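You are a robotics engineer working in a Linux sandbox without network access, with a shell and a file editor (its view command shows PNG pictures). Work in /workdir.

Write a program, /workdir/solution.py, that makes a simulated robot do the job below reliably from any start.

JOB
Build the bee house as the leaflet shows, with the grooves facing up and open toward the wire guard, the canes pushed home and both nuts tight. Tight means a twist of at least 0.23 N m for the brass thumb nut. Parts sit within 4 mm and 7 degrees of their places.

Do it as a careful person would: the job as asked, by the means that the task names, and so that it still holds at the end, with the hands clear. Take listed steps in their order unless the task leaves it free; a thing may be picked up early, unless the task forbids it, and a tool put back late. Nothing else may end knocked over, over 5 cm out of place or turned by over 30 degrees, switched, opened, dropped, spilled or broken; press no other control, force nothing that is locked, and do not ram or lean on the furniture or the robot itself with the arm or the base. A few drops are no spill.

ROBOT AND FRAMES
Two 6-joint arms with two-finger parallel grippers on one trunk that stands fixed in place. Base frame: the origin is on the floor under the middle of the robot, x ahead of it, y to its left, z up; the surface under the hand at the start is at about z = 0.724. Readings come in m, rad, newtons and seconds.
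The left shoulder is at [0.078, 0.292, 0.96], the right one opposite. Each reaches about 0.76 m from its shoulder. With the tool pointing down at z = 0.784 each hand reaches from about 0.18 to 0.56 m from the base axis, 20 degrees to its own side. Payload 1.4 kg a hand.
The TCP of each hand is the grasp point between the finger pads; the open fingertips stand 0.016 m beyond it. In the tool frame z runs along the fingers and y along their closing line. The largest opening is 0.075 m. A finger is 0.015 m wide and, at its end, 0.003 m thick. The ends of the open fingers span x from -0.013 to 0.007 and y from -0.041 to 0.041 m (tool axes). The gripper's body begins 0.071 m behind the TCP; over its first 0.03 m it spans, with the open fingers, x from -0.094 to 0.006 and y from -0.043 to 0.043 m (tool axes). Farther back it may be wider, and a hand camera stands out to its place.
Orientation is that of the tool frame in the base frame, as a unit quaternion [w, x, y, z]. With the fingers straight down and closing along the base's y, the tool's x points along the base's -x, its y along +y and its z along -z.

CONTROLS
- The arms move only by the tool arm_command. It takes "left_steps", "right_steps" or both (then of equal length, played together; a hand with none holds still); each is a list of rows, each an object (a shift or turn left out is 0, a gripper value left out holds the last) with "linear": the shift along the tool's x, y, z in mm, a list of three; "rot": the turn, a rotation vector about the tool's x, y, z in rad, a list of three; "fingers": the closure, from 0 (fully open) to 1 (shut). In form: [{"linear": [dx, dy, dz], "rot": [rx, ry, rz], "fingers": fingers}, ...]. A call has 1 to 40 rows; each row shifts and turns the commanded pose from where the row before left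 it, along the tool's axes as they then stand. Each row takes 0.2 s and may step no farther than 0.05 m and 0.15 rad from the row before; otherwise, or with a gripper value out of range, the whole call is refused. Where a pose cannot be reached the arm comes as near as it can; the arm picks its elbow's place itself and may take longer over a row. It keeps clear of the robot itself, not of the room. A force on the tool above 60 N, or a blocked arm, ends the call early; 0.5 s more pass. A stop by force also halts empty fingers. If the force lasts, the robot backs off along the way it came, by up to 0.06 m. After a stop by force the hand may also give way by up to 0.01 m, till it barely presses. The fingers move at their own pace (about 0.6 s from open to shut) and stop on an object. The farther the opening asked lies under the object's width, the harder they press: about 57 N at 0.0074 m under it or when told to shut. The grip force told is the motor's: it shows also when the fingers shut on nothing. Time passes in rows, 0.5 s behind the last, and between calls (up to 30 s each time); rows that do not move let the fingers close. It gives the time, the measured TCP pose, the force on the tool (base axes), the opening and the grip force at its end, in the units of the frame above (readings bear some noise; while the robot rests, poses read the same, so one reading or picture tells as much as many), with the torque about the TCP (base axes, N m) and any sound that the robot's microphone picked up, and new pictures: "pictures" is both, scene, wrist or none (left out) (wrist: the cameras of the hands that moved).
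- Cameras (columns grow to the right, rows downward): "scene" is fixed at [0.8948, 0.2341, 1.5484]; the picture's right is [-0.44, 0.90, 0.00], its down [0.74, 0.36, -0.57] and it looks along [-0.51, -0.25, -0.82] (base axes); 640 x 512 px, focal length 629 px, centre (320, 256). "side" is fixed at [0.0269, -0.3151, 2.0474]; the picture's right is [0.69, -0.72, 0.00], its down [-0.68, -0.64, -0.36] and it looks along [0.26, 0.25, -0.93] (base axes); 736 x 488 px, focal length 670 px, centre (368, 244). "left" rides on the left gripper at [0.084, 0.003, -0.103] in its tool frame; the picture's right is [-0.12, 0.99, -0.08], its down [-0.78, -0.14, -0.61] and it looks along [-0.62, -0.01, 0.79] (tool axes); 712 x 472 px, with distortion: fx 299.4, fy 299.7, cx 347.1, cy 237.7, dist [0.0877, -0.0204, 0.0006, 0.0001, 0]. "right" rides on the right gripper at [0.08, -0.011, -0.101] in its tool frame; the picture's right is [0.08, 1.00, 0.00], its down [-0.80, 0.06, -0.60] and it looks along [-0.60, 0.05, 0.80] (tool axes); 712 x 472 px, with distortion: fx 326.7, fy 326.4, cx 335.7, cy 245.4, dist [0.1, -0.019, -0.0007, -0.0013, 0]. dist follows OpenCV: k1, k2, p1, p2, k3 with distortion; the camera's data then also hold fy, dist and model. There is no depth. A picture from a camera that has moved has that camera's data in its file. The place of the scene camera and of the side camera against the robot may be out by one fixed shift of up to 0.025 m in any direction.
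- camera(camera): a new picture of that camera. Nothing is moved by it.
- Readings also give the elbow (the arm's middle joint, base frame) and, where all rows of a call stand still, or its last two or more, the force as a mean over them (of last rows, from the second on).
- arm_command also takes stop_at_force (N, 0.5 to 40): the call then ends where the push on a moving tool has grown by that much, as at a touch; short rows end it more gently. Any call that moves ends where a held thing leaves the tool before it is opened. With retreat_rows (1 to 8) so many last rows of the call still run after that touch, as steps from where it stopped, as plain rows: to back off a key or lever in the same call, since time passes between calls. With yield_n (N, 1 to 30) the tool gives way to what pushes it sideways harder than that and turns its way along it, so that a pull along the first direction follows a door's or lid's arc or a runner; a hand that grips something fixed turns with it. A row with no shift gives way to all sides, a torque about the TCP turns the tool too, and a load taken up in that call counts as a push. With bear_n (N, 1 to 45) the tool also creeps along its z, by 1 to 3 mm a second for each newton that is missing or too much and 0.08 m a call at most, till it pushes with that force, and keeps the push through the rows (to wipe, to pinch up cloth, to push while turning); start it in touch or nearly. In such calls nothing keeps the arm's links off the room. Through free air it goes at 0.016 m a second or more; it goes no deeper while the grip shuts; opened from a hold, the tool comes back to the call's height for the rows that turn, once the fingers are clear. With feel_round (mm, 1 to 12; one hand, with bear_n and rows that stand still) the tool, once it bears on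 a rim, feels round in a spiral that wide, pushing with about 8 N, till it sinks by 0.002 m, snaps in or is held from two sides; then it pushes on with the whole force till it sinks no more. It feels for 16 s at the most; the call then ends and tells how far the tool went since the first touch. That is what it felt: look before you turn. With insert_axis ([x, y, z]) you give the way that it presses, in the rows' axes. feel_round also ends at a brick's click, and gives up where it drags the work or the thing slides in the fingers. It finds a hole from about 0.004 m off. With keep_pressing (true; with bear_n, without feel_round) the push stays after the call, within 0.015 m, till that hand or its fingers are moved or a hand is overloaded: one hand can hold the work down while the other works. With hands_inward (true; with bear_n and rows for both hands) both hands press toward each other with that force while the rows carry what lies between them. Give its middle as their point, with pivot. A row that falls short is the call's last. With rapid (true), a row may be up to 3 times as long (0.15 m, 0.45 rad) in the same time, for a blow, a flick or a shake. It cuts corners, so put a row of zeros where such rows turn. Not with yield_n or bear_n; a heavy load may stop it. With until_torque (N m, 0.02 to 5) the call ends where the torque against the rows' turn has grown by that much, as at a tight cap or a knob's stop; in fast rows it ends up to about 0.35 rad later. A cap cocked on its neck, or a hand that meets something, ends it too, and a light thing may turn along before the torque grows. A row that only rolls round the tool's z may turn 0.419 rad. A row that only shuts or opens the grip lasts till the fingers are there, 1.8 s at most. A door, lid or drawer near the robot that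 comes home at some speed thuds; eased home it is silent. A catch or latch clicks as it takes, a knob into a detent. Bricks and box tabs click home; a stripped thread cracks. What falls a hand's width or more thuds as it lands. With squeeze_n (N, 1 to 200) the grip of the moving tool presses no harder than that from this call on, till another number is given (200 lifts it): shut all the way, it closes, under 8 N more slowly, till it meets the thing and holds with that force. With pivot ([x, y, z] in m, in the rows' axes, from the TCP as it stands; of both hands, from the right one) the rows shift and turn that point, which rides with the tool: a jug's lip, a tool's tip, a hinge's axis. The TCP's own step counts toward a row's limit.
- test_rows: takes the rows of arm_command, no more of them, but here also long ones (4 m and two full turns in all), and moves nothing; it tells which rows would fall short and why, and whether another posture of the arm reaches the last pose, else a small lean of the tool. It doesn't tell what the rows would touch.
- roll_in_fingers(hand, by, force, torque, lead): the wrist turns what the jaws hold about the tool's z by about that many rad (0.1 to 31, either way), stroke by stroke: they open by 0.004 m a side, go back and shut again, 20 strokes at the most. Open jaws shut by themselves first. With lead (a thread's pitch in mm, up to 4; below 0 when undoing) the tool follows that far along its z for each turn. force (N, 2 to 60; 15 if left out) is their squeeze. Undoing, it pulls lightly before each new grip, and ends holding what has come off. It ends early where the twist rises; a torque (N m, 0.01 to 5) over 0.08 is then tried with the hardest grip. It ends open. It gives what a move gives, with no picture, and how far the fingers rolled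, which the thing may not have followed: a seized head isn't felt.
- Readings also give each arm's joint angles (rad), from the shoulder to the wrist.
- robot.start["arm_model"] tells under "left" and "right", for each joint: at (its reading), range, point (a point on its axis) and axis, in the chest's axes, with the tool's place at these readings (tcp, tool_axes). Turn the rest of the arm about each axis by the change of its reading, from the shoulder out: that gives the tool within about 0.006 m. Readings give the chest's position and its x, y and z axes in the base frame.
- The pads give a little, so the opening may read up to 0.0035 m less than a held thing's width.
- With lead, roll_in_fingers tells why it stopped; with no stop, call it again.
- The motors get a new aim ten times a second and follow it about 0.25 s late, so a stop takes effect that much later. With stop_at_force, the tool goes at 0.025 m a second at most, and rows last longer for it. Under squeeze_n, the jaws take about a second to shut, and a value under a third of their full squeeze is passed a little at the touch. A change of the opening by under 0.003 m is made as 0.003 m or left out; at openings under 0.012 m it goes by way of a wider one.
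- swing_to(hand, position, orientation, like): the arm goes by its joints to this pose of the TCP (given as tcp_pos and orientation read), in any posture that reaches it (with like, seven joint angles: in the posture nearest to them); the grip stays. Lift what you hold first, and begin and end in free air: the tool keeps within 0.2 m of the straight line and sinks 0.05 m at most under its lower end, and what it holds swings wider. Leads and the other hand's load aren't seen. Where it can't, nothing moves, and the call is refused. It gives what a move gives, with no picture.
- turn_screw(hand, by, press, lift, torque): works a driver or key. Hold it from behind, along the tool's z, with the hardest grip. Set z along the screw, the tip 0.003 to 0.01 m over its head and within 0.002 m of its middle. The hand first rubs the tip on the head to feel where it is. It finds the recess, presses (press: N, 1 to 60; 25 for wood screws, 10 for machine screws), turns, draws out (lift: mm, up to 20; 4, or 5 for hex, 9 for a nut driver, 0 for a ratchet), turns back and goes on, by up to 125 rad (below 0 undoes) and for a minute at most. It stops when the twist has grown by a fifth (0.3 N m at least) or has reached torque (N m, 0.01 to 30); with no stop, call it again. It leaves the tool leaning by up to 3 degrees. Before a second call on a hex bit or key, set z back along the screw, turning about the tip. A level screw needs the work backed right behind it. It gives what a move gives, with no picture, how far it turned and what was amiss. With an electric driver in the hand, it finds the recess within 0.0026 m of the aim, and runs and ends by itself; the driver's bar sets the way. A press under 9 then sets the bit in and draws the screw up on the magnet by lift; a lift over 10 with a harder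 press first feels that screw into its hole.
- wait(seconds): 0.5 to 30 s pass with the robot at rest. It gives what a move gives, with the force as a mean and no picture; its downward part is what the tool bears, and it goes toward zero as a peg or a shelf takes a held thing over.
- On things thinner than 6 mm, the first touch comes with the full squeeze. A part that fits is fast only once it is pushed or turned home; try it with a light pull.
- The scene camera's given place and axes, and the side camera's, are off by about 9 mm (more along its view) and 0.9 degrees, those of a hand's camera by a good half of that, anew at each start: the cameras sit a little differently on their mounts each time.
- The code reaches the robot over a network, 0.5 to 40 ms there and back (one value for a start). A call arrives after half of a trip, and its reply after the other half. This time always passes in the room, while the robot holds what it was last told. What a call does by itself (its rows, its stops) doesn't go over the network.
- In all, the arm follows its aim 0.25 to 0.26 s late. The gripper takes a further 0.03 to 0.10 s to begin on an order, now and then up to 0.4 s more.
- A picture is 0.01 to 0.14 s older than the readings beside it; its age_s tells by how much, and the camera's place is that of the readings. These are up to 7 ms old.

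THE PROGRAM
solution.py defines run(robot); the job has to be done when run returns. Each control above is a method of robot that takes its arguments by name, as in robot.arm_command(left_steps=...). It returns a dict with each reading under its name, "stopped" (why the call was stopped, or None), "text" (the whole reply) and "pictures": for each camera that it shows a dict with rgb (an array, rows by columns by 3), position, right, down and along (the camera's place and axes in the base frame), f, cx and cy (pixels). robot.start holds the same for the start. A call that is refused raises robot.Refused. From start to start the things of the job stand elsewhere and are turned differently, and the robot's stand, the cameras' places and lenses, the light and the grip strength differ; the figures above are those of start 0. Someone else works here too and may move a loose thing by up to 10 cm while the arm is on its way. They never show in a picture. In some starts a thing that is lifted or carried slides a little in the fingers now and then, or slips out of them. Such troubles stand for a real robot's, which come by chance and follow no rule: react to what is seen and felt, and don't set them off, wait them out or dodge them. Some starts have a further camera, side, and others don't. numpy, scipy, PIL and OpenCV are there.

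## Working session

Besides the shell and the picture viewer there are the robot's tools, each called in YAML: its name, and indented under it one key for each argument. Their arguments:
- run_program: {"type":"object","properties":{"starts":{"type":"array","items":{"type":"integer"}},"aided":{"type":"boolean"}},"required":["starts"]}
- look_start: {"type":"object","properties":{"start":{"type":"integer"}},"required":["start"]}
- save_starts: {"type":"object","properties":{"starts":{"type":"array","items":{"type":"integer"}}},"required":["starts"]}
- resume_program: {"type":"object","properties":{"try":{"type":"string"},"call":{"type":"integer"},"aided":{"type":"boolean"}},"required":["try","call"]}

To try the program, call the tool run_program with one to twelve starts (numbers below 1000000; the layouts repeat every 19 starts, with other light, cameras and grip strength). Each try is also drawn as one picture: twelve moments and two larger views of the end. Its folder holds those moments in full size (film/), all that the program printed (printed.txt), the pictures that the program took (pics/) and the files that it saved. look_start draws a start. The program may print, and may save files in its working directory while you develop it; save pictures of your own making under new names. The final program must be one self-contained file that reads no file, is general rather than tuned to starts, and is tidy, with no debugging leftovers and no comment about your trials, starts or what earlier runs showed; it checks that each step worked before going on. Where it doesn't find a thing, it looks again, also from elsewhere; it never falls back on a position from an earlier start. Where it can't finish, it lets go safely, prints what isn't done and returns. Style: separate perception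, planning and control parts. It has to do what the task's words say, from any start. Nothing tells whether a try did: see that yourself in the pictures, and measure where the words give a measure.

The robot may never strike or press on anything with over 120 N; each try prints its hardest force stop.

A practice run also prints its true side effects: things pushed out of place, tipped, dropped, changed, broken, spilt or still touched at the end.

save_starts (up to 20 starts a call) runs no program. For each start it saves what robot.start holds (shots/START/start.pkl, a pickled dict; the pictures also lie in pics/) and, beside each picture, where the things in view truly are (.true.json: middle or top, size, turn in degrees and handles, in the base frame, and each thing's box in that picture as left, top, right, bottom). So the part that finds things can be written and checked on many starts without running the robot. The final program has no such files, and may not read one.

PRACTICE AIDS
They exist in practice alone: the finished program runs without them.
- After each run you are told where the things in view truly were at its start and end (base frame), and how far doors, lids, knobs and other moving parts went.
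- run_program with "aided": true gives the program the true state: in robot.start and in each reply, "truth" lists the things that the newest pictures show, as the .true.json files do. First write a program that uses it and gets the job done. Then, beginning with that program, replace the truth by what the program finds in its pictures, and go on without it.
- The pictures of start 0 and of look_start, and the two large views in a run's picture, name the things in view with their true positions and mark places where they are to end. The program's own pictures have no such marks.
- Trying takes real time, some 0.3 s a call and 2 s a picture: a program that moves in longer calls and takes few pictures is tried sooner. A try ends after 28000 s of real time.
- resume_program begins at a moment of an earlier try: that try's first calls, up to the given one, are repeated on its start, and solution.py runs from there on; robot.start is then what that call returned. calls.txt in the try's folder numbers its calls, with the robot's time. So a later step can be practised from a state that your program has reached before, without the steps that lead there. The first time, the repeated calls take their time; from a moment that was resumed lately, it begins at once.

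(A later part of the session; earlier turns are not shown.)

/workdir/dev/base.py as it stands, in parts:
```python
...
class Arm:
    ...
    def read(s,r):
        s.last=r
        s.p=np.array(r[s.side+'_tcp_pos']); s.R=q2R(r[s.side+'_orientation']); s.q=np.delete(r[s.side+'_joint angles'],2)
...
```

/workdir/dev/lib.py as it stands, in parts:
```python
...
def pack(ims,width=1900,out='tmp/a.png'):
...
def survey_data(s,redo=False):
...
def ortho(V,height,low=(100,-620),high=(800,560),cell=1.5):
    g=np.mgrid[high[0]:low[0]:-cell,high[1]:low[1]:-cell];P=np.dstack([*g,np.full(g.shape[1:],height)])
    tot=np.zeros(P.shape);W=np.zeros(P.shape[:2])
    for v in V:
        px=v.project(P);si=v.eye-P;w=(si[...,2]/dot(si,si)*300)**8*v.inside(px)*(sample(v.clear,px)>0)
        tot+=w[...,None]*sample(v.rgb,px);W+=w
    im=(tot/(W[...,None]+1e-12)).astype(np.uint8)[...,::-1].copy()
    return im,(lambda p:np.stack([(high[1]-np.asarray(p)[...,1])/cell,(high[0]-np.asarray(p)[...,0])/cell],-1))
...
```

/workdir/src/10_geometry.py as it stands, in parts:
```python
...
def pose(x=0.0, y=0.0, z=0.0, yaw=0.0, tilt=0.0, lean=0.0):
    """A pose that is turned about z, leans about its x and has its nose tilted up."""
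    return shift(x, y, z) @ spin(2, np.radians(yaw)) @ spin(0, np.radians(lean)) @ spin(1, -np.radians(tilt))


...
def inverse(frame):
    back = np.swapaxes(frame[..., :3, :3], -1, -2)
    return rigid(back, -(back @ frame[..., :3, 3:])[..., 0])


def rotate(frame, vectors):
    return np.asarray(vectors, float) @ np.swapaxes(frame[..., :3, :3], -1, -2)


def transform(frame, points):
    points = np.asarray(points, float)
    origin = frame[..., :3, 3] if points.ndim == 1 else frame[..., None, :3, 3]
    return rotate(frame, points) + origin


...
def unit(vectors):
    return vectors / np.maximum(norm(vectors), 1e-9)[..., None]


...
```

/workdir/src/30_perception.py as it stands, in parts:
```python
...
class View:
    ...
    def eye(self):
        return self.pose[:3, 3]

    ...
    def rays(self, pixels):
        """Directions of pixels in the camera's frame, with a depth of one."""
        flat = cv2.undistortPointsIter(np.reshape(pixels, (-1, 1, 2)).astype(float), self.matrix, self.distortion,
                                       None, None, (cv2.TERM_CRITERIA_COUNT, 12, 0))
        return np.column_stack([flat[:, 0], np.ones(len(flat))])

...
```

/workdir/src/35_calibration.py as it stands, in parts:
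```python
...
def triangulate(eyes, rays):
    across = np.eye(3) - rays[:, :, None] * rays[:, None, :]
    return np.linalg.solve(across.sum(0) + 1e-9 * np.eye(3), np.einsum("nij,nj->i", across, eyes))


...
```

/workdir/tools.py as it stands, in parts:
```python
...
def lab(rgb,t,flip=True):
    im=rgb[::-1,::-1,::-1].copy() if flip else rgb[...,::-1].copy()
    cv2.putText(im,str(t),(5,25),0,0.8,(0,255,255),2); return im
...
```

```bash
cd /workdir && cat src/35_calibration.py src/60_hand.py dev/rec.py dev/lib.py dev/e3.py tmp/s2.py tmp/c3.py tools.py
```

```text
# =============================================================================
# Perception: calibration of both arms from the room's texture
# =============================================================================

def feature_tracks(views):
    """Points seen in three or more views, each as a list of (view number, ray)."""
    sift = cv2.SIFT_create(nfeatures=1800, contrastThreshold=0.012, enable_precise_upscale=True)
    features = []
    for view in views:
        grey = cv2.cvtColor(view.rgb, cv2.COLOR_RGB2GRAY)
        keys, codes = sift.detectAndCompute(grey, cv2.erode(view.clear * (grey > 25), np.ones((7, 7))))
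        features.append((view.rays([key.pt for key in keys]), np.sqrt(codes / codes.sum(1, keepdims=True))))
    groups = {}
    for i, j in itertools.combinations(range(len(views)), 2):
        (rays_i, codes_i), (rays_j, codes_j) = features[i], features[j]
        likeness = codes_i @ codes_j.T
        partner, rival = likeness.argmax(1), likeness.argmax(0)
        second, first = np.partition(likeness, -2, axis=1)[:, -2:].T
        own = np.flatnonzero((1 - first < 0.6 * (1 - second)) & (rival[partner] == np.arange(len(partner))))
        plane = unit(np.cross(views[i].eye - views[j].eye, rotate(views[i].pose, rays_i[own])))
        own = own[np.abs(dot(plane, unit(rotate(views[j].pose, rays_j[partner[own]])))) < 0.25]
        if len(own) < 15:
            continue
        _, agree = cv2.findEssentialMat(rays_i[own, :2], rays_j[partner[own], :2], np.eye(3), cv2.USAC_MAGSAC,
                                        0.999, 0.003)
        if agree is None or agree.sum() < 13:
            continue
        for a in own[agree[:, 0] > 0]:
            ends = (i, a), (j, partner[a])
            group = frozenset().union(*(groups.get(end, {end}) for end in ends))
            groups.update(dict.fromkeys(group, group))
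    return [[(i, features[i][0][a]) for i, a in sorted(group)] for group in dict.fromkeys(groups.values())
            if 3 <= len(group) == len({i for i, _ in group})]


def triangulate(eyes, rays):
    across = np.eye(3) - rays[:, :, None] * rays[:, None, :]
    return np.linalg.solve(across.sum(0) + 1e-9 * np.eye(3), np.einsum("nij,nj->i", across, eyes))


class Calibration:
    """Bundle adjustment over the arms' errors, each camera pose, the table's height and the room's points."""

    JITTER = np.r_[0.7, 0.7, 0.7, 0.002, 0.002, 0.002]

    def __init__(self, views):
        self.views = views
        self.arms = list(dict.fromkeys(view.arm for view in views))
        for arm in self.arms:
            brackets = np.array([view.bracket for view in views if view.arm is arm])
            arm.bracket = rigid(Rotation.from_matrix(brackets[:, :3, :3]).mean().as_matrix(), brackets[:, :3, 3].mean(0))
        self.spread = np.concatenate([arm.SPREAD for arm in self.arms] + [self.JITTER] * len(views) + [[30.0]])
        self.usual = np.concatenate([arm.USUAL for arm in self.arms] + [np.zeros(6 * len(views)), [720.0]])
        self.state = self.usual.copy()
        self.gather_points()
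        for scale in (20, 12, 8, 5, 3, 2, 1.5, 1, 1, 0.7):
            self.improve(scale)
        self.publish()

    def level(self, feet):
        """Levels the room by points of the table top, each given with the views that fixed its place."""
        for point, views in feet:
            local = np.array([transform(inverse(view.pose), point) for view in views])
            self.rays = np.r_[self.rays, local[:, :2] / local[:, 2:]]
            self.view_of = np.r_[self.view_of, [self.views.index(view) for view in views]]
            self.point_of = np.r_[self.point_of, [len(self.points)] * len(views)]
            self.points, self.on_table = np.r_[self.points, [point]], np.r_[self.on_table, True]
        self.state[-1] = np.median(self.points[self.on_table, 2])
        for scale in (3, 1.5, 1, 0.7, 0.7):
            self.improve(scale)
        self.publish()
        return self.points[self.on_table]

    def publish(self):
        for arm, errors in zip(self.arms, self.arm_errors(self.state)):
            arm.errors = errors
        for view, frame in zip(self.views, self.cameras(self.state)):
            view.pose = frame
        self.table = self.state[-1]

    def arm_errors(self, state):
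        return np.split(state[..., :len(self.arms) * len(Kinematics.USUAL)], len(self.arms), -1)

    def cameras(self, state):
        errors = dict(zip(self.arms, self.arm_errors(state)))
        jitters = np.split(state[..., -1 - 6 * len(self.views):-1], len(self.views), -1)
        return np.array([view.arm.tool(view.joints, errors[view.arm]) @ view.arm.mount(errors[view.arm]) @ twist(jitter)
                         for view, jitter in zip(self.views, jitters)])

    def gather_points(self):
        points, sightings = [], []
        for track in feature_tracks(self.views):
            eyes = np.array([self.views[i].eye for i, _ in track])
            rays = unit(np.array([rotate(self.views[i].pose, ray) for i, ray in track]))
            point = triangulate(eyes, rays)
            if dot(unit(point - eyes), rays).min() > 0.99 and 60 < norm(point - eyes).min() < 2500:
                sightings += [(i, len(points), *ray[:2]) for i, ray in track]
                points.append(point)
        sightings = np.array(sightings)
        self.points, self.rays = np.array(points), sightings[:, 2:]
        self.view_of, self.point_of = sightings[:, :2].T.astype(int)
        self.on_table = np.zeros(len(points), bool)

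    def improve(self, scale):
        cameras, count = self.cameras(self.state), len(self.points)
        nudged = self.cameras(self.state + np.diag(self.spread) * 1e-3)
        slopes = np.array([untwist(inverse(camera) @ near).T * 1e3 for camera, near in zip(cameras, nudged)])
        back = inverse(cameras)[self.view_of]
        local = np.einsum("nij,nj->ni", back[:, :3, :3], self.points[self.point_of]) + back[:, :3, 3]
        depth = np.maximum(local[:, 2], 20)[:, None]
        error = 320 * (local[:, :2] / depth - self.rays)
        self.misfit = norm(error)
        root = 1 / (0.5 * np.hypot(1, self.misfit / scale))[:, None]
        by_local = np.dstack([np.eye(2) + 0 * error[..., None], -local[:, :2] / depth]) * (320 * root / depth)[..., None]
        by_point = by_local @ back[:, :3, :3]
        by_camera = np.dstack([-by_local, np.cross(by_local, local[:, None])])
        own = np.zeros((len(cameras), 6, 7))
        np.add.at(own, self.view_of, by_camera.mT @ np.dstack([by_camera, error * root]))
        point = np.tile(np.c_[np.eye(3) / 200 ** 2, np.zeros(3)], (count, 1, 1))
        np.add.at(point, self.point_of, by_point.mT @ np.dstack([by_point, error * root]))
        link = np.zeros((count, 3, len(cameras), 6))
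        link[self.point_of, :, self.view_of] = by_point.mT @ by_camera
        link = link.reshape(count, 3, -1) @ slopes.reshape(-1, len(self.state))
        normal = np.sum(slopes.mT @ own[..., :6] @ slopes, 0) + np.eye(len(self.state))
        gradient = np.sum(slopes.mT @ own[..., 6:], 0)[:, 0] + (self.state - self.usual) / self.spread
        rise = self.points[:, 2] - self.state[-1]
        weight = 6 * self.on_table / (1 + (rise / (2 * scale)) ** 2)
        point[:, 2, 2:] += np.c_[weight, weight * rise]
        link[:, 2, -1] -= weight * self.spread[-1]
        normal[-1, -1] += weight.sum() * self.spread[-1] ** 2
        gradient[-1] -= weight @ rise * self.spread[-1]
        solved = np.linalg.solve(point[..., :3], np.dstack([link, point[..., 3]]))
        reduced = link.reshape(3 * count, -1).T @ solved.reshape(3 * count, -1)
        step = -np.linalg.solve(normal - reduced[:, :-1], gradient - reduced[:, -1])
        self.state = self.state + step * self.spread
        self.points = self.points - solved @ np.r_[step, 1.0]


# =============================================================================
# Control: the hands
# =============================================================================

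OPEN = 75.0


class Hand:
    """One arm with its gripper: turns paths of the true tool pose into rows, and keeps the readings."""

    def __init__(self, robot, side):
        self.robot, self.side = robot, side
        self.arm = Kinematics(side)
        self.held = None
        self.read(robot.start)
        self.aim = self.reading
        self.arm.bracket = inverse(self.reading) @ camera_pose(robot.start["pictures"][side])

    def read(self, reply):
        side = self.side
        turn = Rotation.from_quat(reply[side + "_orientation"], scalar_first=True)
        self.reading = rigid(turn.as_matrix(), 1000 * np.array(reply[side + "_tcp_pos"]))
        self.joints = self.arm.nominal_joints(self.reading)
        self.width = 1000 * reply[side + "_width"]
        self.force = np.array(reply[side + "_force"])
        self.reply = reply

    @property
    def tool(self):
        return self.arm.tool(self.joints)

    def rows(self, path):
        rows = []
        for target in self.arm.nominal_tool(self.arm.joints(np.array(path))):
            step = untwist(inverse(self.aim) @ target)
            rows.append({"linear": step[:3].tolist(), "rot": step[3:].tolist()})
            self.aim = target
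        return rows

import pickle as _pk, time as _tm
np.set_printoptions(precision=2,suppress=True,linewidth=200)
class Rec:
    def __init__(s,robot):
        s._r=robot;s.start=robot.start;s.Refused=robot.Refused;s.log=[];s.log.append(('start',{},s.strip(robot.start)))
    def strip(s,r):
        if not isinstance(r,dict): return r
        r=dict(r);P={}
        for k,v in (r.get('pictures') or {}).items():
            P[k]={a:b for a,b in v.items() if a!='rgb'};P[k]['file']=f'k{len(s.log):04d}_{k}.jpg'
            cv2.imwrite(P[k]['file'],np.asarray(v['rgb'],np.uint8)[...,::-1],[cv2.IMWRITE_JPEG_QUALITY,98,cv2.IMWRITE_JPEG_SAMPLING_FACTOR,cv2.IMWRITE_JPEG_SAMPLING_FACTOR_444])
        r['pictures']=P
        return r
    def __getattr__(s,name):
        f=getattr(s._r,name)
        def call(**kw):
            r=f(**kw);s.log.append((name,kw,s.strip(r)));return r
        return call
    def dump(s): _pk.dump(s.log,open('rec.pkl','wb'))
import glob,os,sys,pickle,json,time
for _f in sorted(glob.glob('/workdir/src/*.py')): exec(compile(open(_f).read(),_f,'exec'))
import tools
np.set_printoptions(precision=2,suppress=True,linewidth=200)
def overlay(view,parts,others=None,scale=2,crop=True,match=False):
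    im=cv2.resize(view.rgb[...,::-1],None,fx=scale,fy=scale,interpolation=cv2.INTER_CUBIC);allp=[]
    for p in parts:
        so=np.concatenate([np.zeros((0,8,3))]+[o.solids for o in (others if others is not None else parts) if o is not p])
        e=visible_edges(p,view,so)
        if not len(e): continue
        uv=(view.project(e['point'])+.5)*scale-.5;allp.append(uv)
        px,off,tr,sh=match_edges(e,view,1.5)
        for u,o,t in zip(uv,off,tr): cv2.circle(im,tuple(int(round(a*8)) for a in u),9,(255,0,0) if abs(o)<1 and t>.4 else (0,0,255),-1,cv2.LINE_AA,3)
    if crop and allp:
        a=np.concatenate(allp);lo=np.maximum(a.min(0)-40,0).astype(int);hi=(a.max(0)+40).astype(int);im=im[lo[1]:hi[1],lo[0]:hi[0]]
    return im[::-1,::-1].copy()
def pack(ims,width=1900,out='tmp/a.png'):
    rows=[[]];w=0
    for i in ims:
        if w+i.shape[1]>width and rows[-1]: rows.append([]);w=0
        rows[-1].append(i);w+=i.shape[1]+4
    M=np.zeros((sum(max(i.shape[0] for i in r)+4 for r in rows),max(sum(i.shape[1]+4 for i in r) for r in rows),3),np.uint8);y=0
    for r in rows:
        x=0
        for i in r: M[y:y+i.shape[0],x:x+i.shape[1]]=i;x+=i.shape[1]+4
        y+=max(i.shape[0] for i in r)+4
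    cv2.imwrite(out,M)
def truth(s):
    things={}
    for f in glob.glob(f'/workdir/shots/{s}/pics/*.true.json'):
        for t in json.load(open(f))['things']: things[(t['name'],tuple(t['centre']))]=t
    return list(things.values())
class FakeRobot:
    def __init__(s,start): s.start=start
def load_views(run,n=99):
    L=tools.rec(run);R=FakeRobot(L[0][2]);H={s:Hand(R,s) for s in ('left','right')};V=[]
    for name,kw,r in L[:n+1]:
        for s,h in H.items():
            if s+'_tcp_pos' in r: h.read(r)
            if s in (r.get('pictures') or {}): V.append(View(r['pictures'][s],h.arm,h.joints,h.width))
    return H,V
def srun(s): return ('013' if s<10 else '014')+f'_start{s}'
def survey_data(s,redo=False):
    H,V=load_views(srun(s));f=f'/workdir/tmp/cal{s}.pkl'
    if redo or not os.path.exists(f):
        C=Calibration(V);good=np.bincount(C.point_of,C.misfit<1)>=3
        pickle.dump(([(h.arm.errors,h.arm.bracket) for h in H.values()],[v.pose for v in V],C.table,C.points[good],np.bincount(C.view_of,C.misfit<1).astype(int),C.state),open(f,'wb'))
    E,P,table,pts,cnt,state=pickle.load(open(f,'rb'))
    for h,e in zip(H.values(),E): h.arm.errors,h.arm.bracket=e
    for v,p in zip(V,P): v.pose=p
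    return H,V,table,pts,cnt,state
def ortho(V,height,low=(100,-620),high=(800,560),cell=1.5):
    g=np.mgrid[high[0]:low[0]:-cell,high[1]:low[1]:-cell];P=np.dstack([*g,np.full(g.shape[1:],height)])
    tot=np.zeros(P.shape);W=np.zeros(P.shape[:2])
    for v in V:
        px=v.project(P);si=v.eye-P;w=(si[...,2]/dot(si,si)*300)**8*v.inside(px)*(sample(v.clear,px)>0)
        tot+=w[...,None]*sample(v.rgb,px);W+=w
    im=(tot/(W[...,None]+1e-12)).astype(np.uint8)[...,::-1].copy()
    return im,(lambda p:np.stack([(high[1]-np.asarray(p)[...,1])/cell,(high[0]-np.asarray(p)[...,0])/cell],-1))
def drawpart(im,to,p,txt='',col=(255,0,0)):
    b=p.shape.bounds;c=transform(p.pose,[[b[0,0],b[0,1],0],[b[1,0],b[0,1],0],[b[1,0]+10,0,0],[b[1,0],b[1,1],0],[b[0,0],b[1,1],0]])
    cv2.polylines(im,[(to(c)*8).astype(np.int32)],True,col,1,cv2.LINE_AA,3)
    if txt: cv2.putText(im,txt,tuple((to(p.pose[:3,3])-[16,0]).astype(int)),0,0.45,(0,0,0),3);cv2.putText(im,txt,tuple((to(p.pose[:3,3])-[16,0]).astype(int)),0,0.45,(255,255,255),1)
SURVEY={'right':[(250,-240,950,-50,10),(250,-245,930,0,-12),(380,-170,930,-10,0),(330,-170,920,60,10),(290,-70,930,0,-15),(400,-70,930,10,10),(350,-100,920,-45,20),(300,-170,930,0,20)],
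'left':[(290,130,930,0,-15),(400,150,930,-10,5),(290,330,930,0,-20),(300,250,930,55,5),(440,340,930,0,0),(400,330,920,-60,15),(300,360,930,-10,20),(500,300,930,0,15)]}
def run(robot):
    robot=Rec(robot);t0=_tm.time()
    H={s:Hand(robot,s) for s in SURVEY}
    for k in range(8):
        a={s:coordinates(H[s].tool@DOWN) for s in H};b={s:np.r_[SURVEY[s][k],0] for s in H}
        n=int(max(max(norm((a[s]-b[s])[:3])/35,norm((a[s]-b[s])[3:])/6.5) for s in H))+1
        rows={s+'_steps':H[s].rows([pose(*(a[s]+(b[s]-a[s])*min(1,(i+1)/n)))@DOWN for i in range(n+1)]) for s in H}
        r=robot.arm_command(**rows,pictures='wrist')
        for s in H: H[s].read(r)
        if r['stopped']: print(k,r['stopped'])
    print('real',round(_tm.time()-t0))
    robot.dump()
exec(open('dev/lib.py').read())
NONE=np.zeros((0,8,3))
def best_views(part,V,n=5):
    def worth(v):
        e=visible_edges(part,v,NONE);return (e['length']*e['weight']/norm(e['point']-v.eye)**1.5).sum()
    return sorted(V,key=worth,reverse=True)[:n]
NAME={'floor':'bee house floor','pale tray':'pale nest tray','dark tray':'dark nest tray','cane block':'cane block','cane':'bamboo cane'}
out=[]
for s in map(int,sys.argv[2:]):
    H,V,table,*_=survey_data(s);T=truth(s);parts=[];t=time.time()
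    for sh,n,z in ((FLOOR,1,0),(LOADED_RACK,1,0),(ROOF,1,0),(PALE_TRAY,3,0),(DARK_TRAY,3,0),(BLOCK,2,0),(CANE,4,12),(NUT,2,0)):
        E=EdgeMap(V,table+sh.level+z,(120,-600),(820,560));R=[];k=0
        for x,y,yaw,sc in E.search(sh):
            if any(p.covers([x,y,table],4) for p in parts+[r[0] for r in R[:n]]): continue
            P=[Part(sh,pose(x,y,table+z,yaw)@m) for m in ([np.eye(4),sh.half_turn] if sh.symmetry==1 else [np.eye(4)])]
            vs=best_views(P[0],V);Q=[Fit([p],vs,parts,{p:(3,3,1.5,.3,.3,3)},(3,2,1,.5)).quality(p) for p in P]
            p=P[int(np.argmax(Q))];err=None
            if sh.name in NAME:
                c=transform(p.pose,sh.bounds.mean(0));tt=min([a for a in T if a['name']==NAME[sh.name]],key=lambda a:norm(np.array(a['centre'])*1000-c))
                err=np.r_[c-np.array(tt['centre'])*1000,wrap((coordinates(p.pose)[3]-tt['yaw']-90)*sh.symmetry)/sh.symmetry]
            R.append((p,));out.append((s,sh.name,k<n,sc,Q,err,coordinates(p.pose)-[0,0,table+z,0,0,0]));k+=1
            if k>=n+2: break
        parts+=[r[0] for r in R[:n]]
    print(s,round(time.time()-t),end='; ')
pickle.dump(out,open(sys.argv[1],'wb'))
exec(open('dev/lib.py').read());exec(''.join(open('tmp/s2.py').readlines()[1:7]))
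out=[]
for s in map(int,sys.argv[2:]):
    H,V=load_views(srun(s));C=Calibration(V);table=720;parts=[];feet=[];T=truth(s)
    for sh,n in ((FLOOR,1),(LOADED_RACK,1),(ROOF,1),(PALE_TRAY,3),(BLOCK,2),(DARK_TRAY,3)):
        E=EdgeMap(V,table+sh.level,(120,-600),(820,560));k=0
        for x,y,yaw,sc in E.search(sh):
            if any(p.covers([x,y,table],4) for p in parts): continue
            P=[Part(sh,pose(x,y,table,yaw)@m) for m in (np.eye(4),sh.half_turn)]
            vs=best_views(P[0],V);Q=[Fit([p],vs,parts,{p:(5,5,5,.7,.7,3)},(5,3,2,1,.5)).quality(p) for p in P]
            p=P[int(np.argmax(Q))];parts.append(p);k+=1
            if max(Q)>.65: feet.append((p.pose[:3,3],vs))
            if sh is FLOOR: table=p.pose[2,3];print(s,round(table),round(sc,2),round(max(Q),2),end=' ')
            if k>=n: break
    P=C.level(feet);j=C.state[48:-1].reshape(-1,6)
    c=P[0]+rotate(parts[0].pose,[-3.5,0,63])-1000*np.array([t for t in T if 'floor' in t['name']][0]['centre'])
    print(len(feet),'flat',(P[:,2]-C.table).std().round(2),'floor err',c.round(1),'jit',j[:,:3].std().round(2),(1000*j[:,3:].std()).round(1))
    out+=[h.arm.errors for h in H.values()]
    good=np.bincount(C.point_of,C.misfit<1)>=3
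    pickle.dump(([(h.arm.errors,h.arm.bracket) for h in H.values()],[v.pose for v in V],C.table,C.points[good],np.bincount(C.view_of,C.misfit<1).astype(int),C.state),open(f'tmp/cal{s}.pkl','wb'))
EE=np.array(out)*np.r_[[1000]*12,[1]*3,[1000]*3,[1]*3,[1000]*3];print(EE[::2].mean(0).round(1));print(EE[1::2].mean(0).round(1));print(EE.std(0).round(1))
import cv2, numpy as np, glob, json, pickle
def montage(files, cols, out, scale=1.0):
    ims=[cv2.imread(f) if isinstance(f,str) else f for f in files]
    ims=[cv2.resize(i,None,fx=scale,fy=scale,interpolation=cv2.INTER_AREA if scale<1 else cv2.INTER_CUBIC) for i in ims]
    h=max(i.shape[0] for i in ims); w=max(i.shape[1] for i in ims)
    rows=(len(ims)+cols-1)//cols
    M=np.zeros((rows*h,cols*w,3),np.uint8)
    for k,i in enumerate(ims):
        M[k//cols*h:k//cols*h+i.shape[0],k%cols*w:k%cols*w+i.shape[1]]=i
    cv2.imwrite(out,M)
def loadpic(f):
    d=json.load(open(f.replace('.png','.json')))
    for k in ('position','right','down','along','dist'):
        if k in d: d[k]=np.array(d[k],float)
    d['rgb']=cv2.imread(f)[...,::-1].copy()
    return d
def Kof(d): return np.array([[d['f'],0,d['cx']],[0,d.get('fy',d['f']),d['cy']],[0,0,1]])
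def rays(d,uv):
    uv=np.array(uv,float).reshape(-1,1,2)
    n=cv2.undistortPointsIter(uv,Kof(d),d.get('dist',np.zeros(5)),None,None,(3,30,1e-9)).reshape(-1,2)
    v=n[:,:1]*d['right']+n[:,1:]*d['down']+d['along']
    return v/np.linalg.norm(v,axis=1)[:,None]
def proj(d,P):
    P=np.array(P,float).reshape(-1,3)-d['position']
    C=np.stack([P@d['right'],P@d['down'],P@d['along']],1)
    return cv2.projectPoints(C,np.zeros(3),np.zeros(3),Kof(d),d.get('dist',np.zeros(5)))[0].reshape(-1,2)
def tri(os,vs):
    A=sum(np.eye(3)-np.outer(v,v) for v in vs); b=sum((np.eye(3)-np.outer(v,v))@o for o,v in zip(os,vs))
    return np.linalg.solve(A,b)
def logpics(run):
    L=pickle.load(open(f'runs/{run}/log.pkl','rb'))
    out=[]
    for e in L:
        p=e['r'].get('pictures',{}).get(e['side'])
        if p is not None: out.append((e,p))
    return out
def lab(rgb,t,flip=True):
    im=rgb[::-1,::-1,::-1].copy() if flip else rgb[...,::-1].copy()
    cv2.putText(im,str(t),(5,25),0,0.8,(0,255,255),2); return im
def rec(run,load=True):
    """replies of a recorded run, with rgb filled in"""
    L=pickle.load(open(f'/workdir/runs/{run}/rec.pkl','rb'))
    for n,kw,r in L:
        if isinstance(r,dict):
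            for p in (r.get('pictures') or {}).values():
                p['file']=f'/workdir/runs/{run}/'+p['file']
                if load: p['rgb']=cv2.imread(p['file'])[...,::-1].copy()
    return L
```

```bash
cd /workdir && ls runs tmp | head -150 | tr '\n' ' ' && cat dev/e4.py && ls start0/pics shots/0 shots/0/pics
```

```text
runs: 002_start1 003_start0 004_start0 005_start0 006_start0 008_start0 013_start0 013_start1 013_start2 013_start3 013_start4 013_start5 013_start6 013_start7 013_start8 013_start9 014_start10 014_start11 014_start12 014_start13 014_start14 014_start15 014_start16 014_start17 014_start18 015_start11  tmp: a.png b1.py c1.py c2.py c3.py cal0.pkl cal1.pkl cal10.pkl cal11.pkl cal12.pkl cal13.pkl cal14.pkl cal15.pkl cal16.pkl cal17.pkl cal18.pkl cal2.pkl cal3.pkl cal4.pkl cal5.pkl cal6.pkl cal7.pkl cal8.pkl cal9.pkl d0.py d1.py d2.py d3.py dims.pkl f.py f2.py kin0.py kin_005_start0.pkl m.py m6.py o.py o0.pkl o1.pkl o2.py s1.py s2.py s3.py s4.py s5.py sfm_005_start0.pkl shapes_param.py st.py t.py t2.py tab.py import re
def run(robot):
    H={s:Hand(robot,s) for s in ('left','right')}
    h=H['right']
    def probe(z,yaw,tilt=0,y=-130,x0=275,x1=155):
        aim=h.aim;xs=np.linspace(x0,x1,40);rows=[]
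        for x in xs:
            T=pose(x,y,z,yaw,tilt)@DOWN
            st=untwist(inverse(aim)@T);rows.append({'linear':st[:3].tolist(),'rot':st[3:].tolist()});aim=T
        t=robot.test_rows(right_steps=rows)['text']
        m=re.search(r'\(row (\d+): (.*?); short by ([\d.]+) m',t)
        if not m: return 'ok'
        return f"{xs[int(m[1])-1]+1000*float(m[3]):.0f}"+('' if 'body' in m[2] else '?')
    for f in (0,1):
        if f: h.read(robot.arm_command(right_steps=[{'fingers':0.9}]))
        for yaw in (90,-70,0,150)[:4-3*f]:
            print(f,yaw,[(z,probe(z,yaw)) for z in (870,860,845,830,815,800,790,780,770,760,750,740,720,690,660,630)].__repr__().replace("'",'').replace(' ',''))
shots/0:
pics
start.pkl

shots/0/pics:
000_left.json
000_left.png
000_left.true.json
000_right.json
000_right.png
000_right.true.json
000_scene.json
000_scene.png
000_scene.true.json
000_side.json
000_side.png
000_side.true.json

start0/pics:
000_left.json
000_left.png
000_right.json
000_right.png
000_scene.json
000_scene.png
000_side.json
000_side.png
```

View /workdir/start0/pics/000_scene.png

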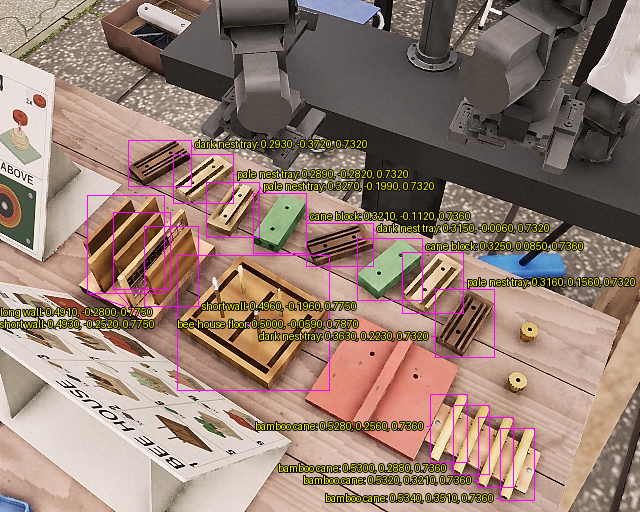

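```bash
cd /workdir && export OMP_NUM_THREADS=1 OPENBLAS_NUM_THREADS=1 && cat > tmp/o3.py <<'E'
exec(open('dev/lib.py').read())
ims=[]
for s in map(int,sys.argv[1:]):
    H,V,table,pts,*_=survey_data(s)
    im,to=ortho(V,table+12,(120,-680),(860,580),2.0)
    cv2.putText(im,str(s),(5,25),0,0.9,(0,255,255),2)
    for x in (200,400,600,800):
        for y in (-400,-200,0,200,400): cv2.drawMarker(im,tuple(to([x,y]).astype(int)),(255,0,0),0,7,1)
    ims.append(im)
pack(ims,1920)
E
rm -f tmp/a.png; ./py tmp/o3.py 0 1 2 3 4 5 6 7 8
```

```text
(no output)
```

View /workdir/tmp/a.png

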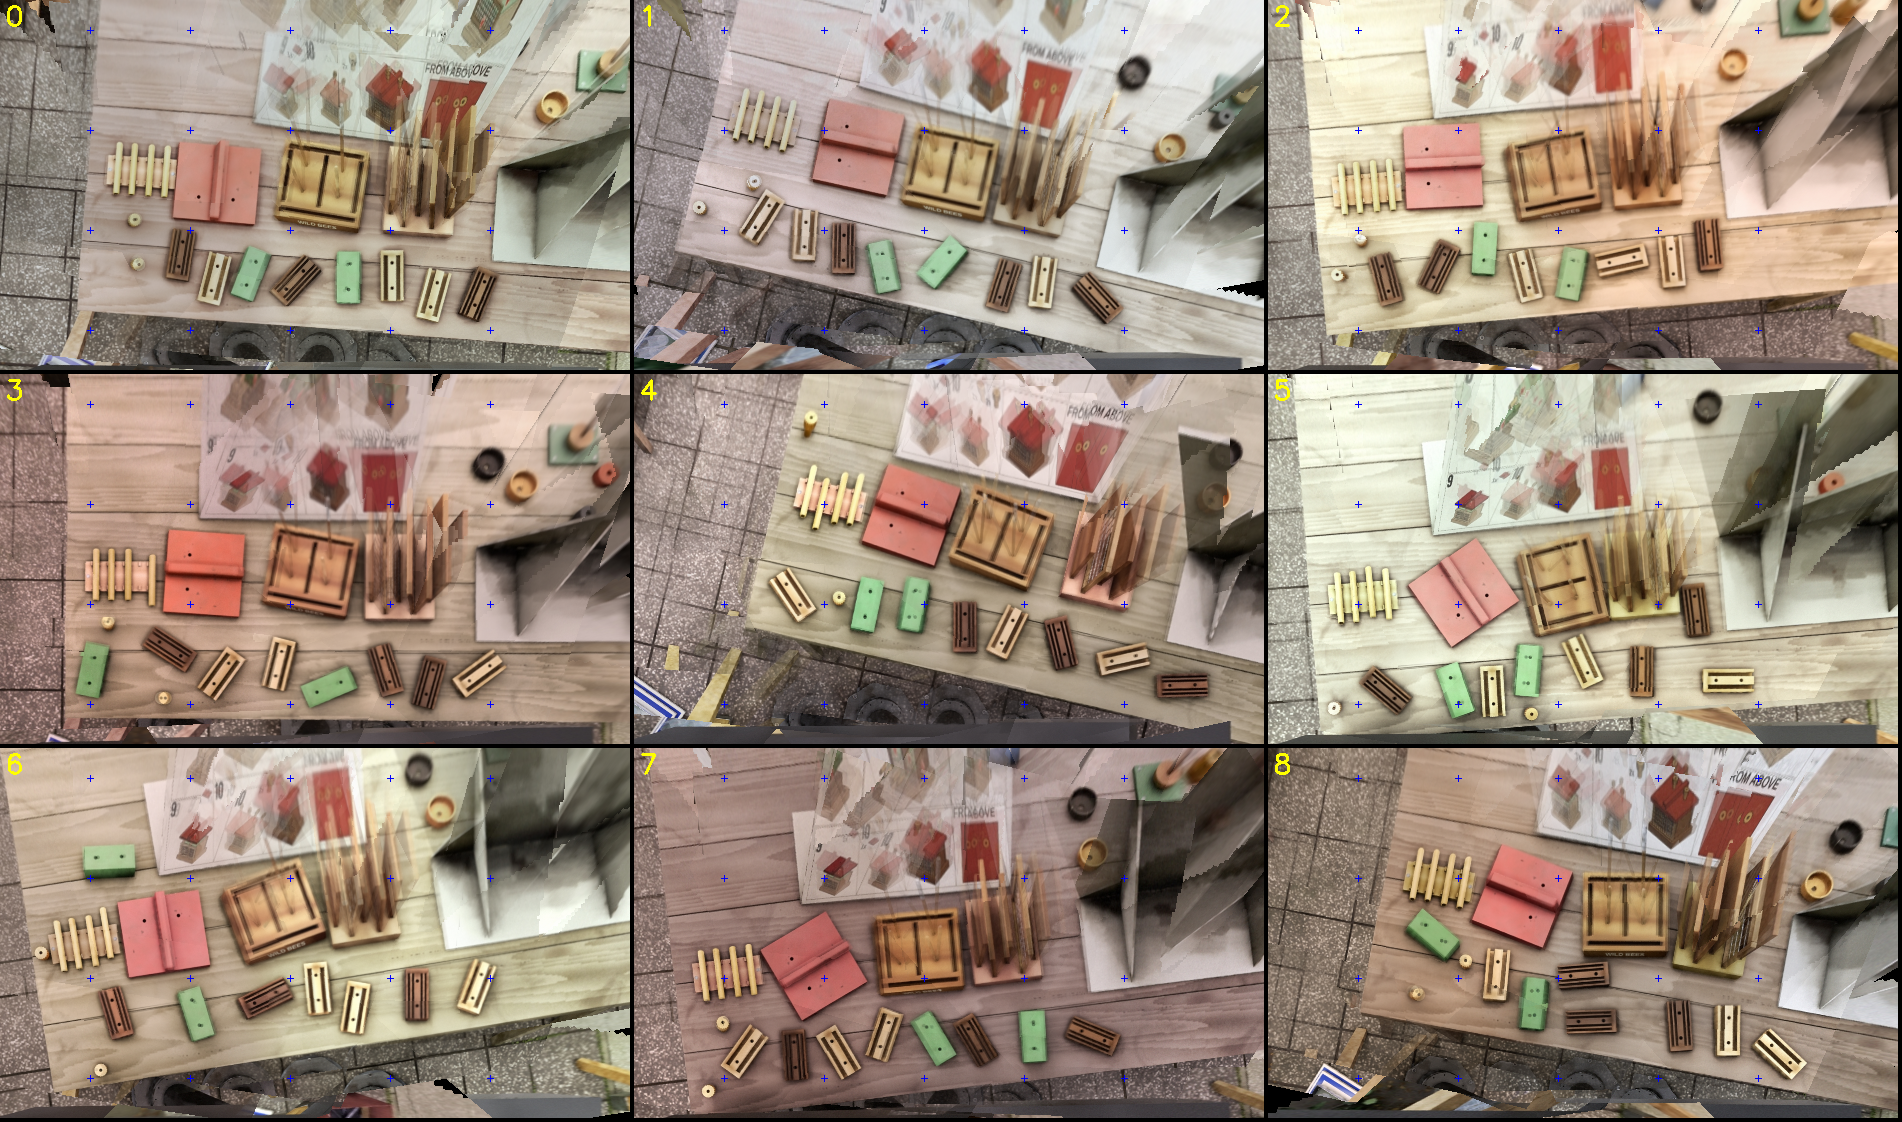

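```bash
cd /workdir && export OMP_NUM_THREADS=1 OPENBLAS_NUM_THREADS=1 && cat > tmp/t.py <<'E'
exec(open('dev/lib.py').read())
H,V,table,pts,*_=survey_data(7)
R=[v for v in V if v.arm is H['right'].arm]
ims=[tools.lab(R[i].rgb,i) for i in (1,7,8,3)]
pack(ims,1500)
print(table)
E
rm -f tmp/a.png; ./py tmp/t.py
```

```text
721.6040367243535
```

View /workdir/tmp/a.png

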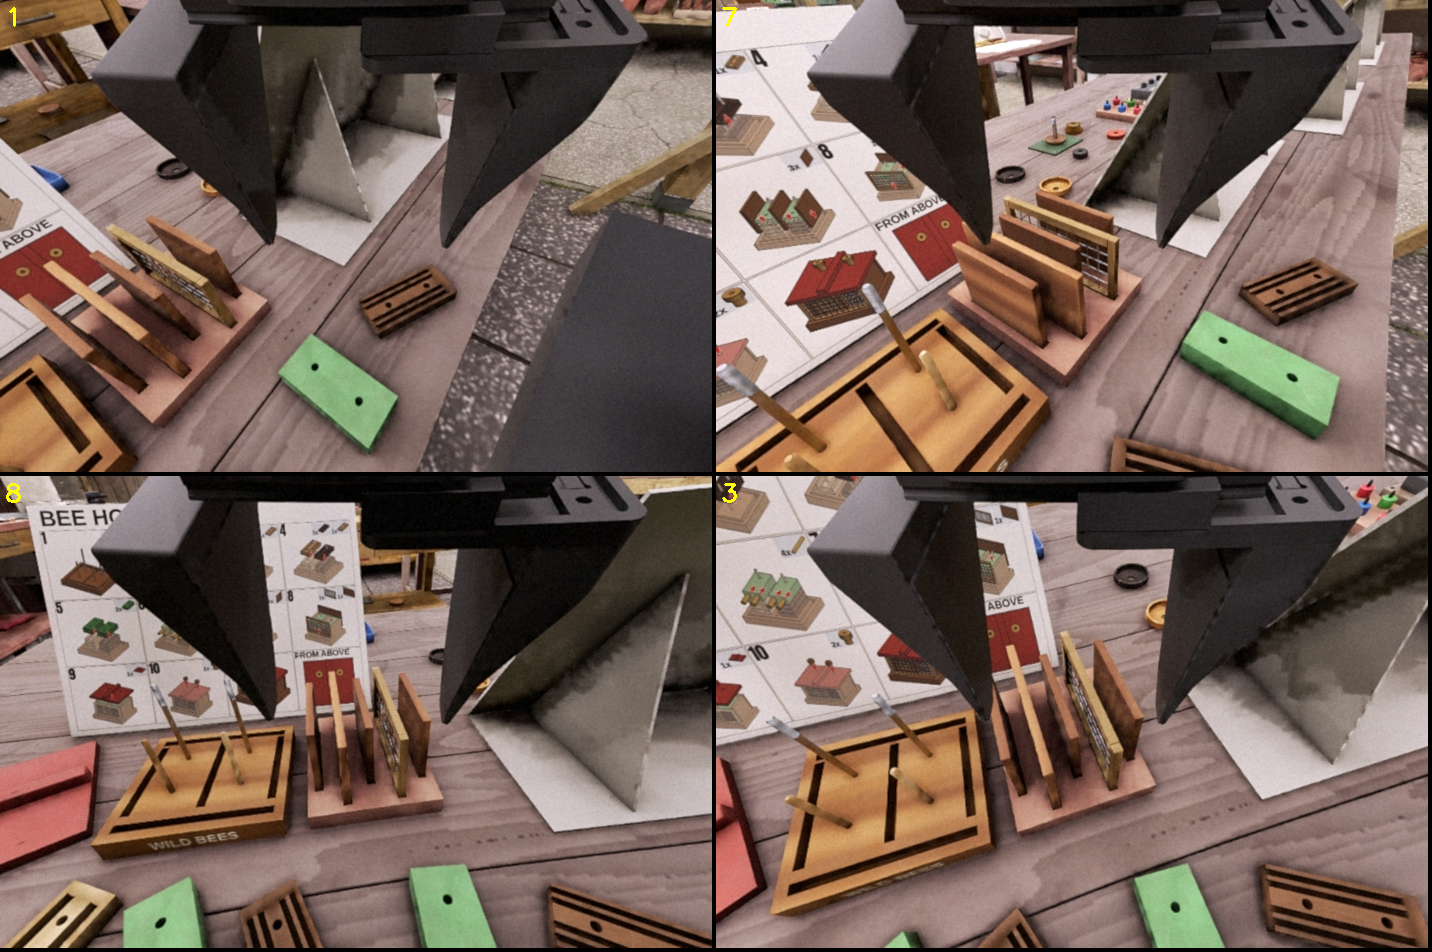

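```bash
cd /workdir && export OMP_NUM_THREADS=1 OPENBLAS_NUM_THREADS=1 && cat > tmp/t.py <<'E'
exec(open('dev/lib.py').read())
H,V,table,pts,*_=survey_data(7)
R=[v for v in V if v.arm is H['right'].arm]
def ray(i,u,v): return unit(rotate(R[i].pose,R[i].rays([711-u,471-v])[0]))
def tri(*o): return triangulate(np.array([R[i].eye for i,_,_ in o]),np.array([ray(*a) for a in o]))
def onz(i,u,v,z): r=ray(i,u,v);return R[i].eye+r*(z-R[i].eye[2])/r[2]
c=tri((1,342,264),(8,555,355),(3,546,322));f=onz(8,471,238,c[2]);print(c,f,table)
F=pose(c[0],c[1],table,np.degrees(np.arctan2(*(f-c)[1::-1])));B=inverse(F)
print('far',transform(B,f),'gb',transform(B,tri((1,371,221),(8,635,334),(3,620,287))),'gt',transform(B,tri((1,316,59),(8,687,97))),'g2',transform(B,onz(1,440,138,c[2])))
for a in ((3,619,89),(3,709,11),(7,440,88),(8,648,18)):
    e=transform(B,R[a[0]].eye);r=rotate(B,ray(*a));print(e-r*e[1]/r[1])
p=pts[(pts[:,2]>table+20)&(pts[:,0]>560)&(pts[:,0]<900)&(abs(pts[:,1]-30)<200)];print(len(p),np.percentile(p,[1,50,99],axis=0));u,s,vt=np.linalg.svd(p-p.mean(0));print(vt[2],s/len(p)**.5)
E
./py tmp/t.py; rm -f tmp/a.png; ./py tmp/o3.py 9 10 11 12 13 14 15 16 17 18
```

```text
[ 376.93 -332.59  726.25] [ 565.87 -314.82  726.25] 721.6040367243535
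far [189.77   0.     4.65] gb [ 11.44 -84.21   6.55] gt [ 64.13 -73.52 211.  ] g2 [  21.03 -337.37    4.65]
[ 71.78   0.   198.93]
[ 56.97   0.   242.71]
[ 85.72   0.   188.23]
[ 43.94   0.   264.51]
68 [[ 570.16 -152.78  745.27]
 [ 603.74   56.34  785.37]
 [ 666.49  215.83  875.7 ]]
[ 0.86  0.07 -0.51] [111.63  33.75   2.  ]
```

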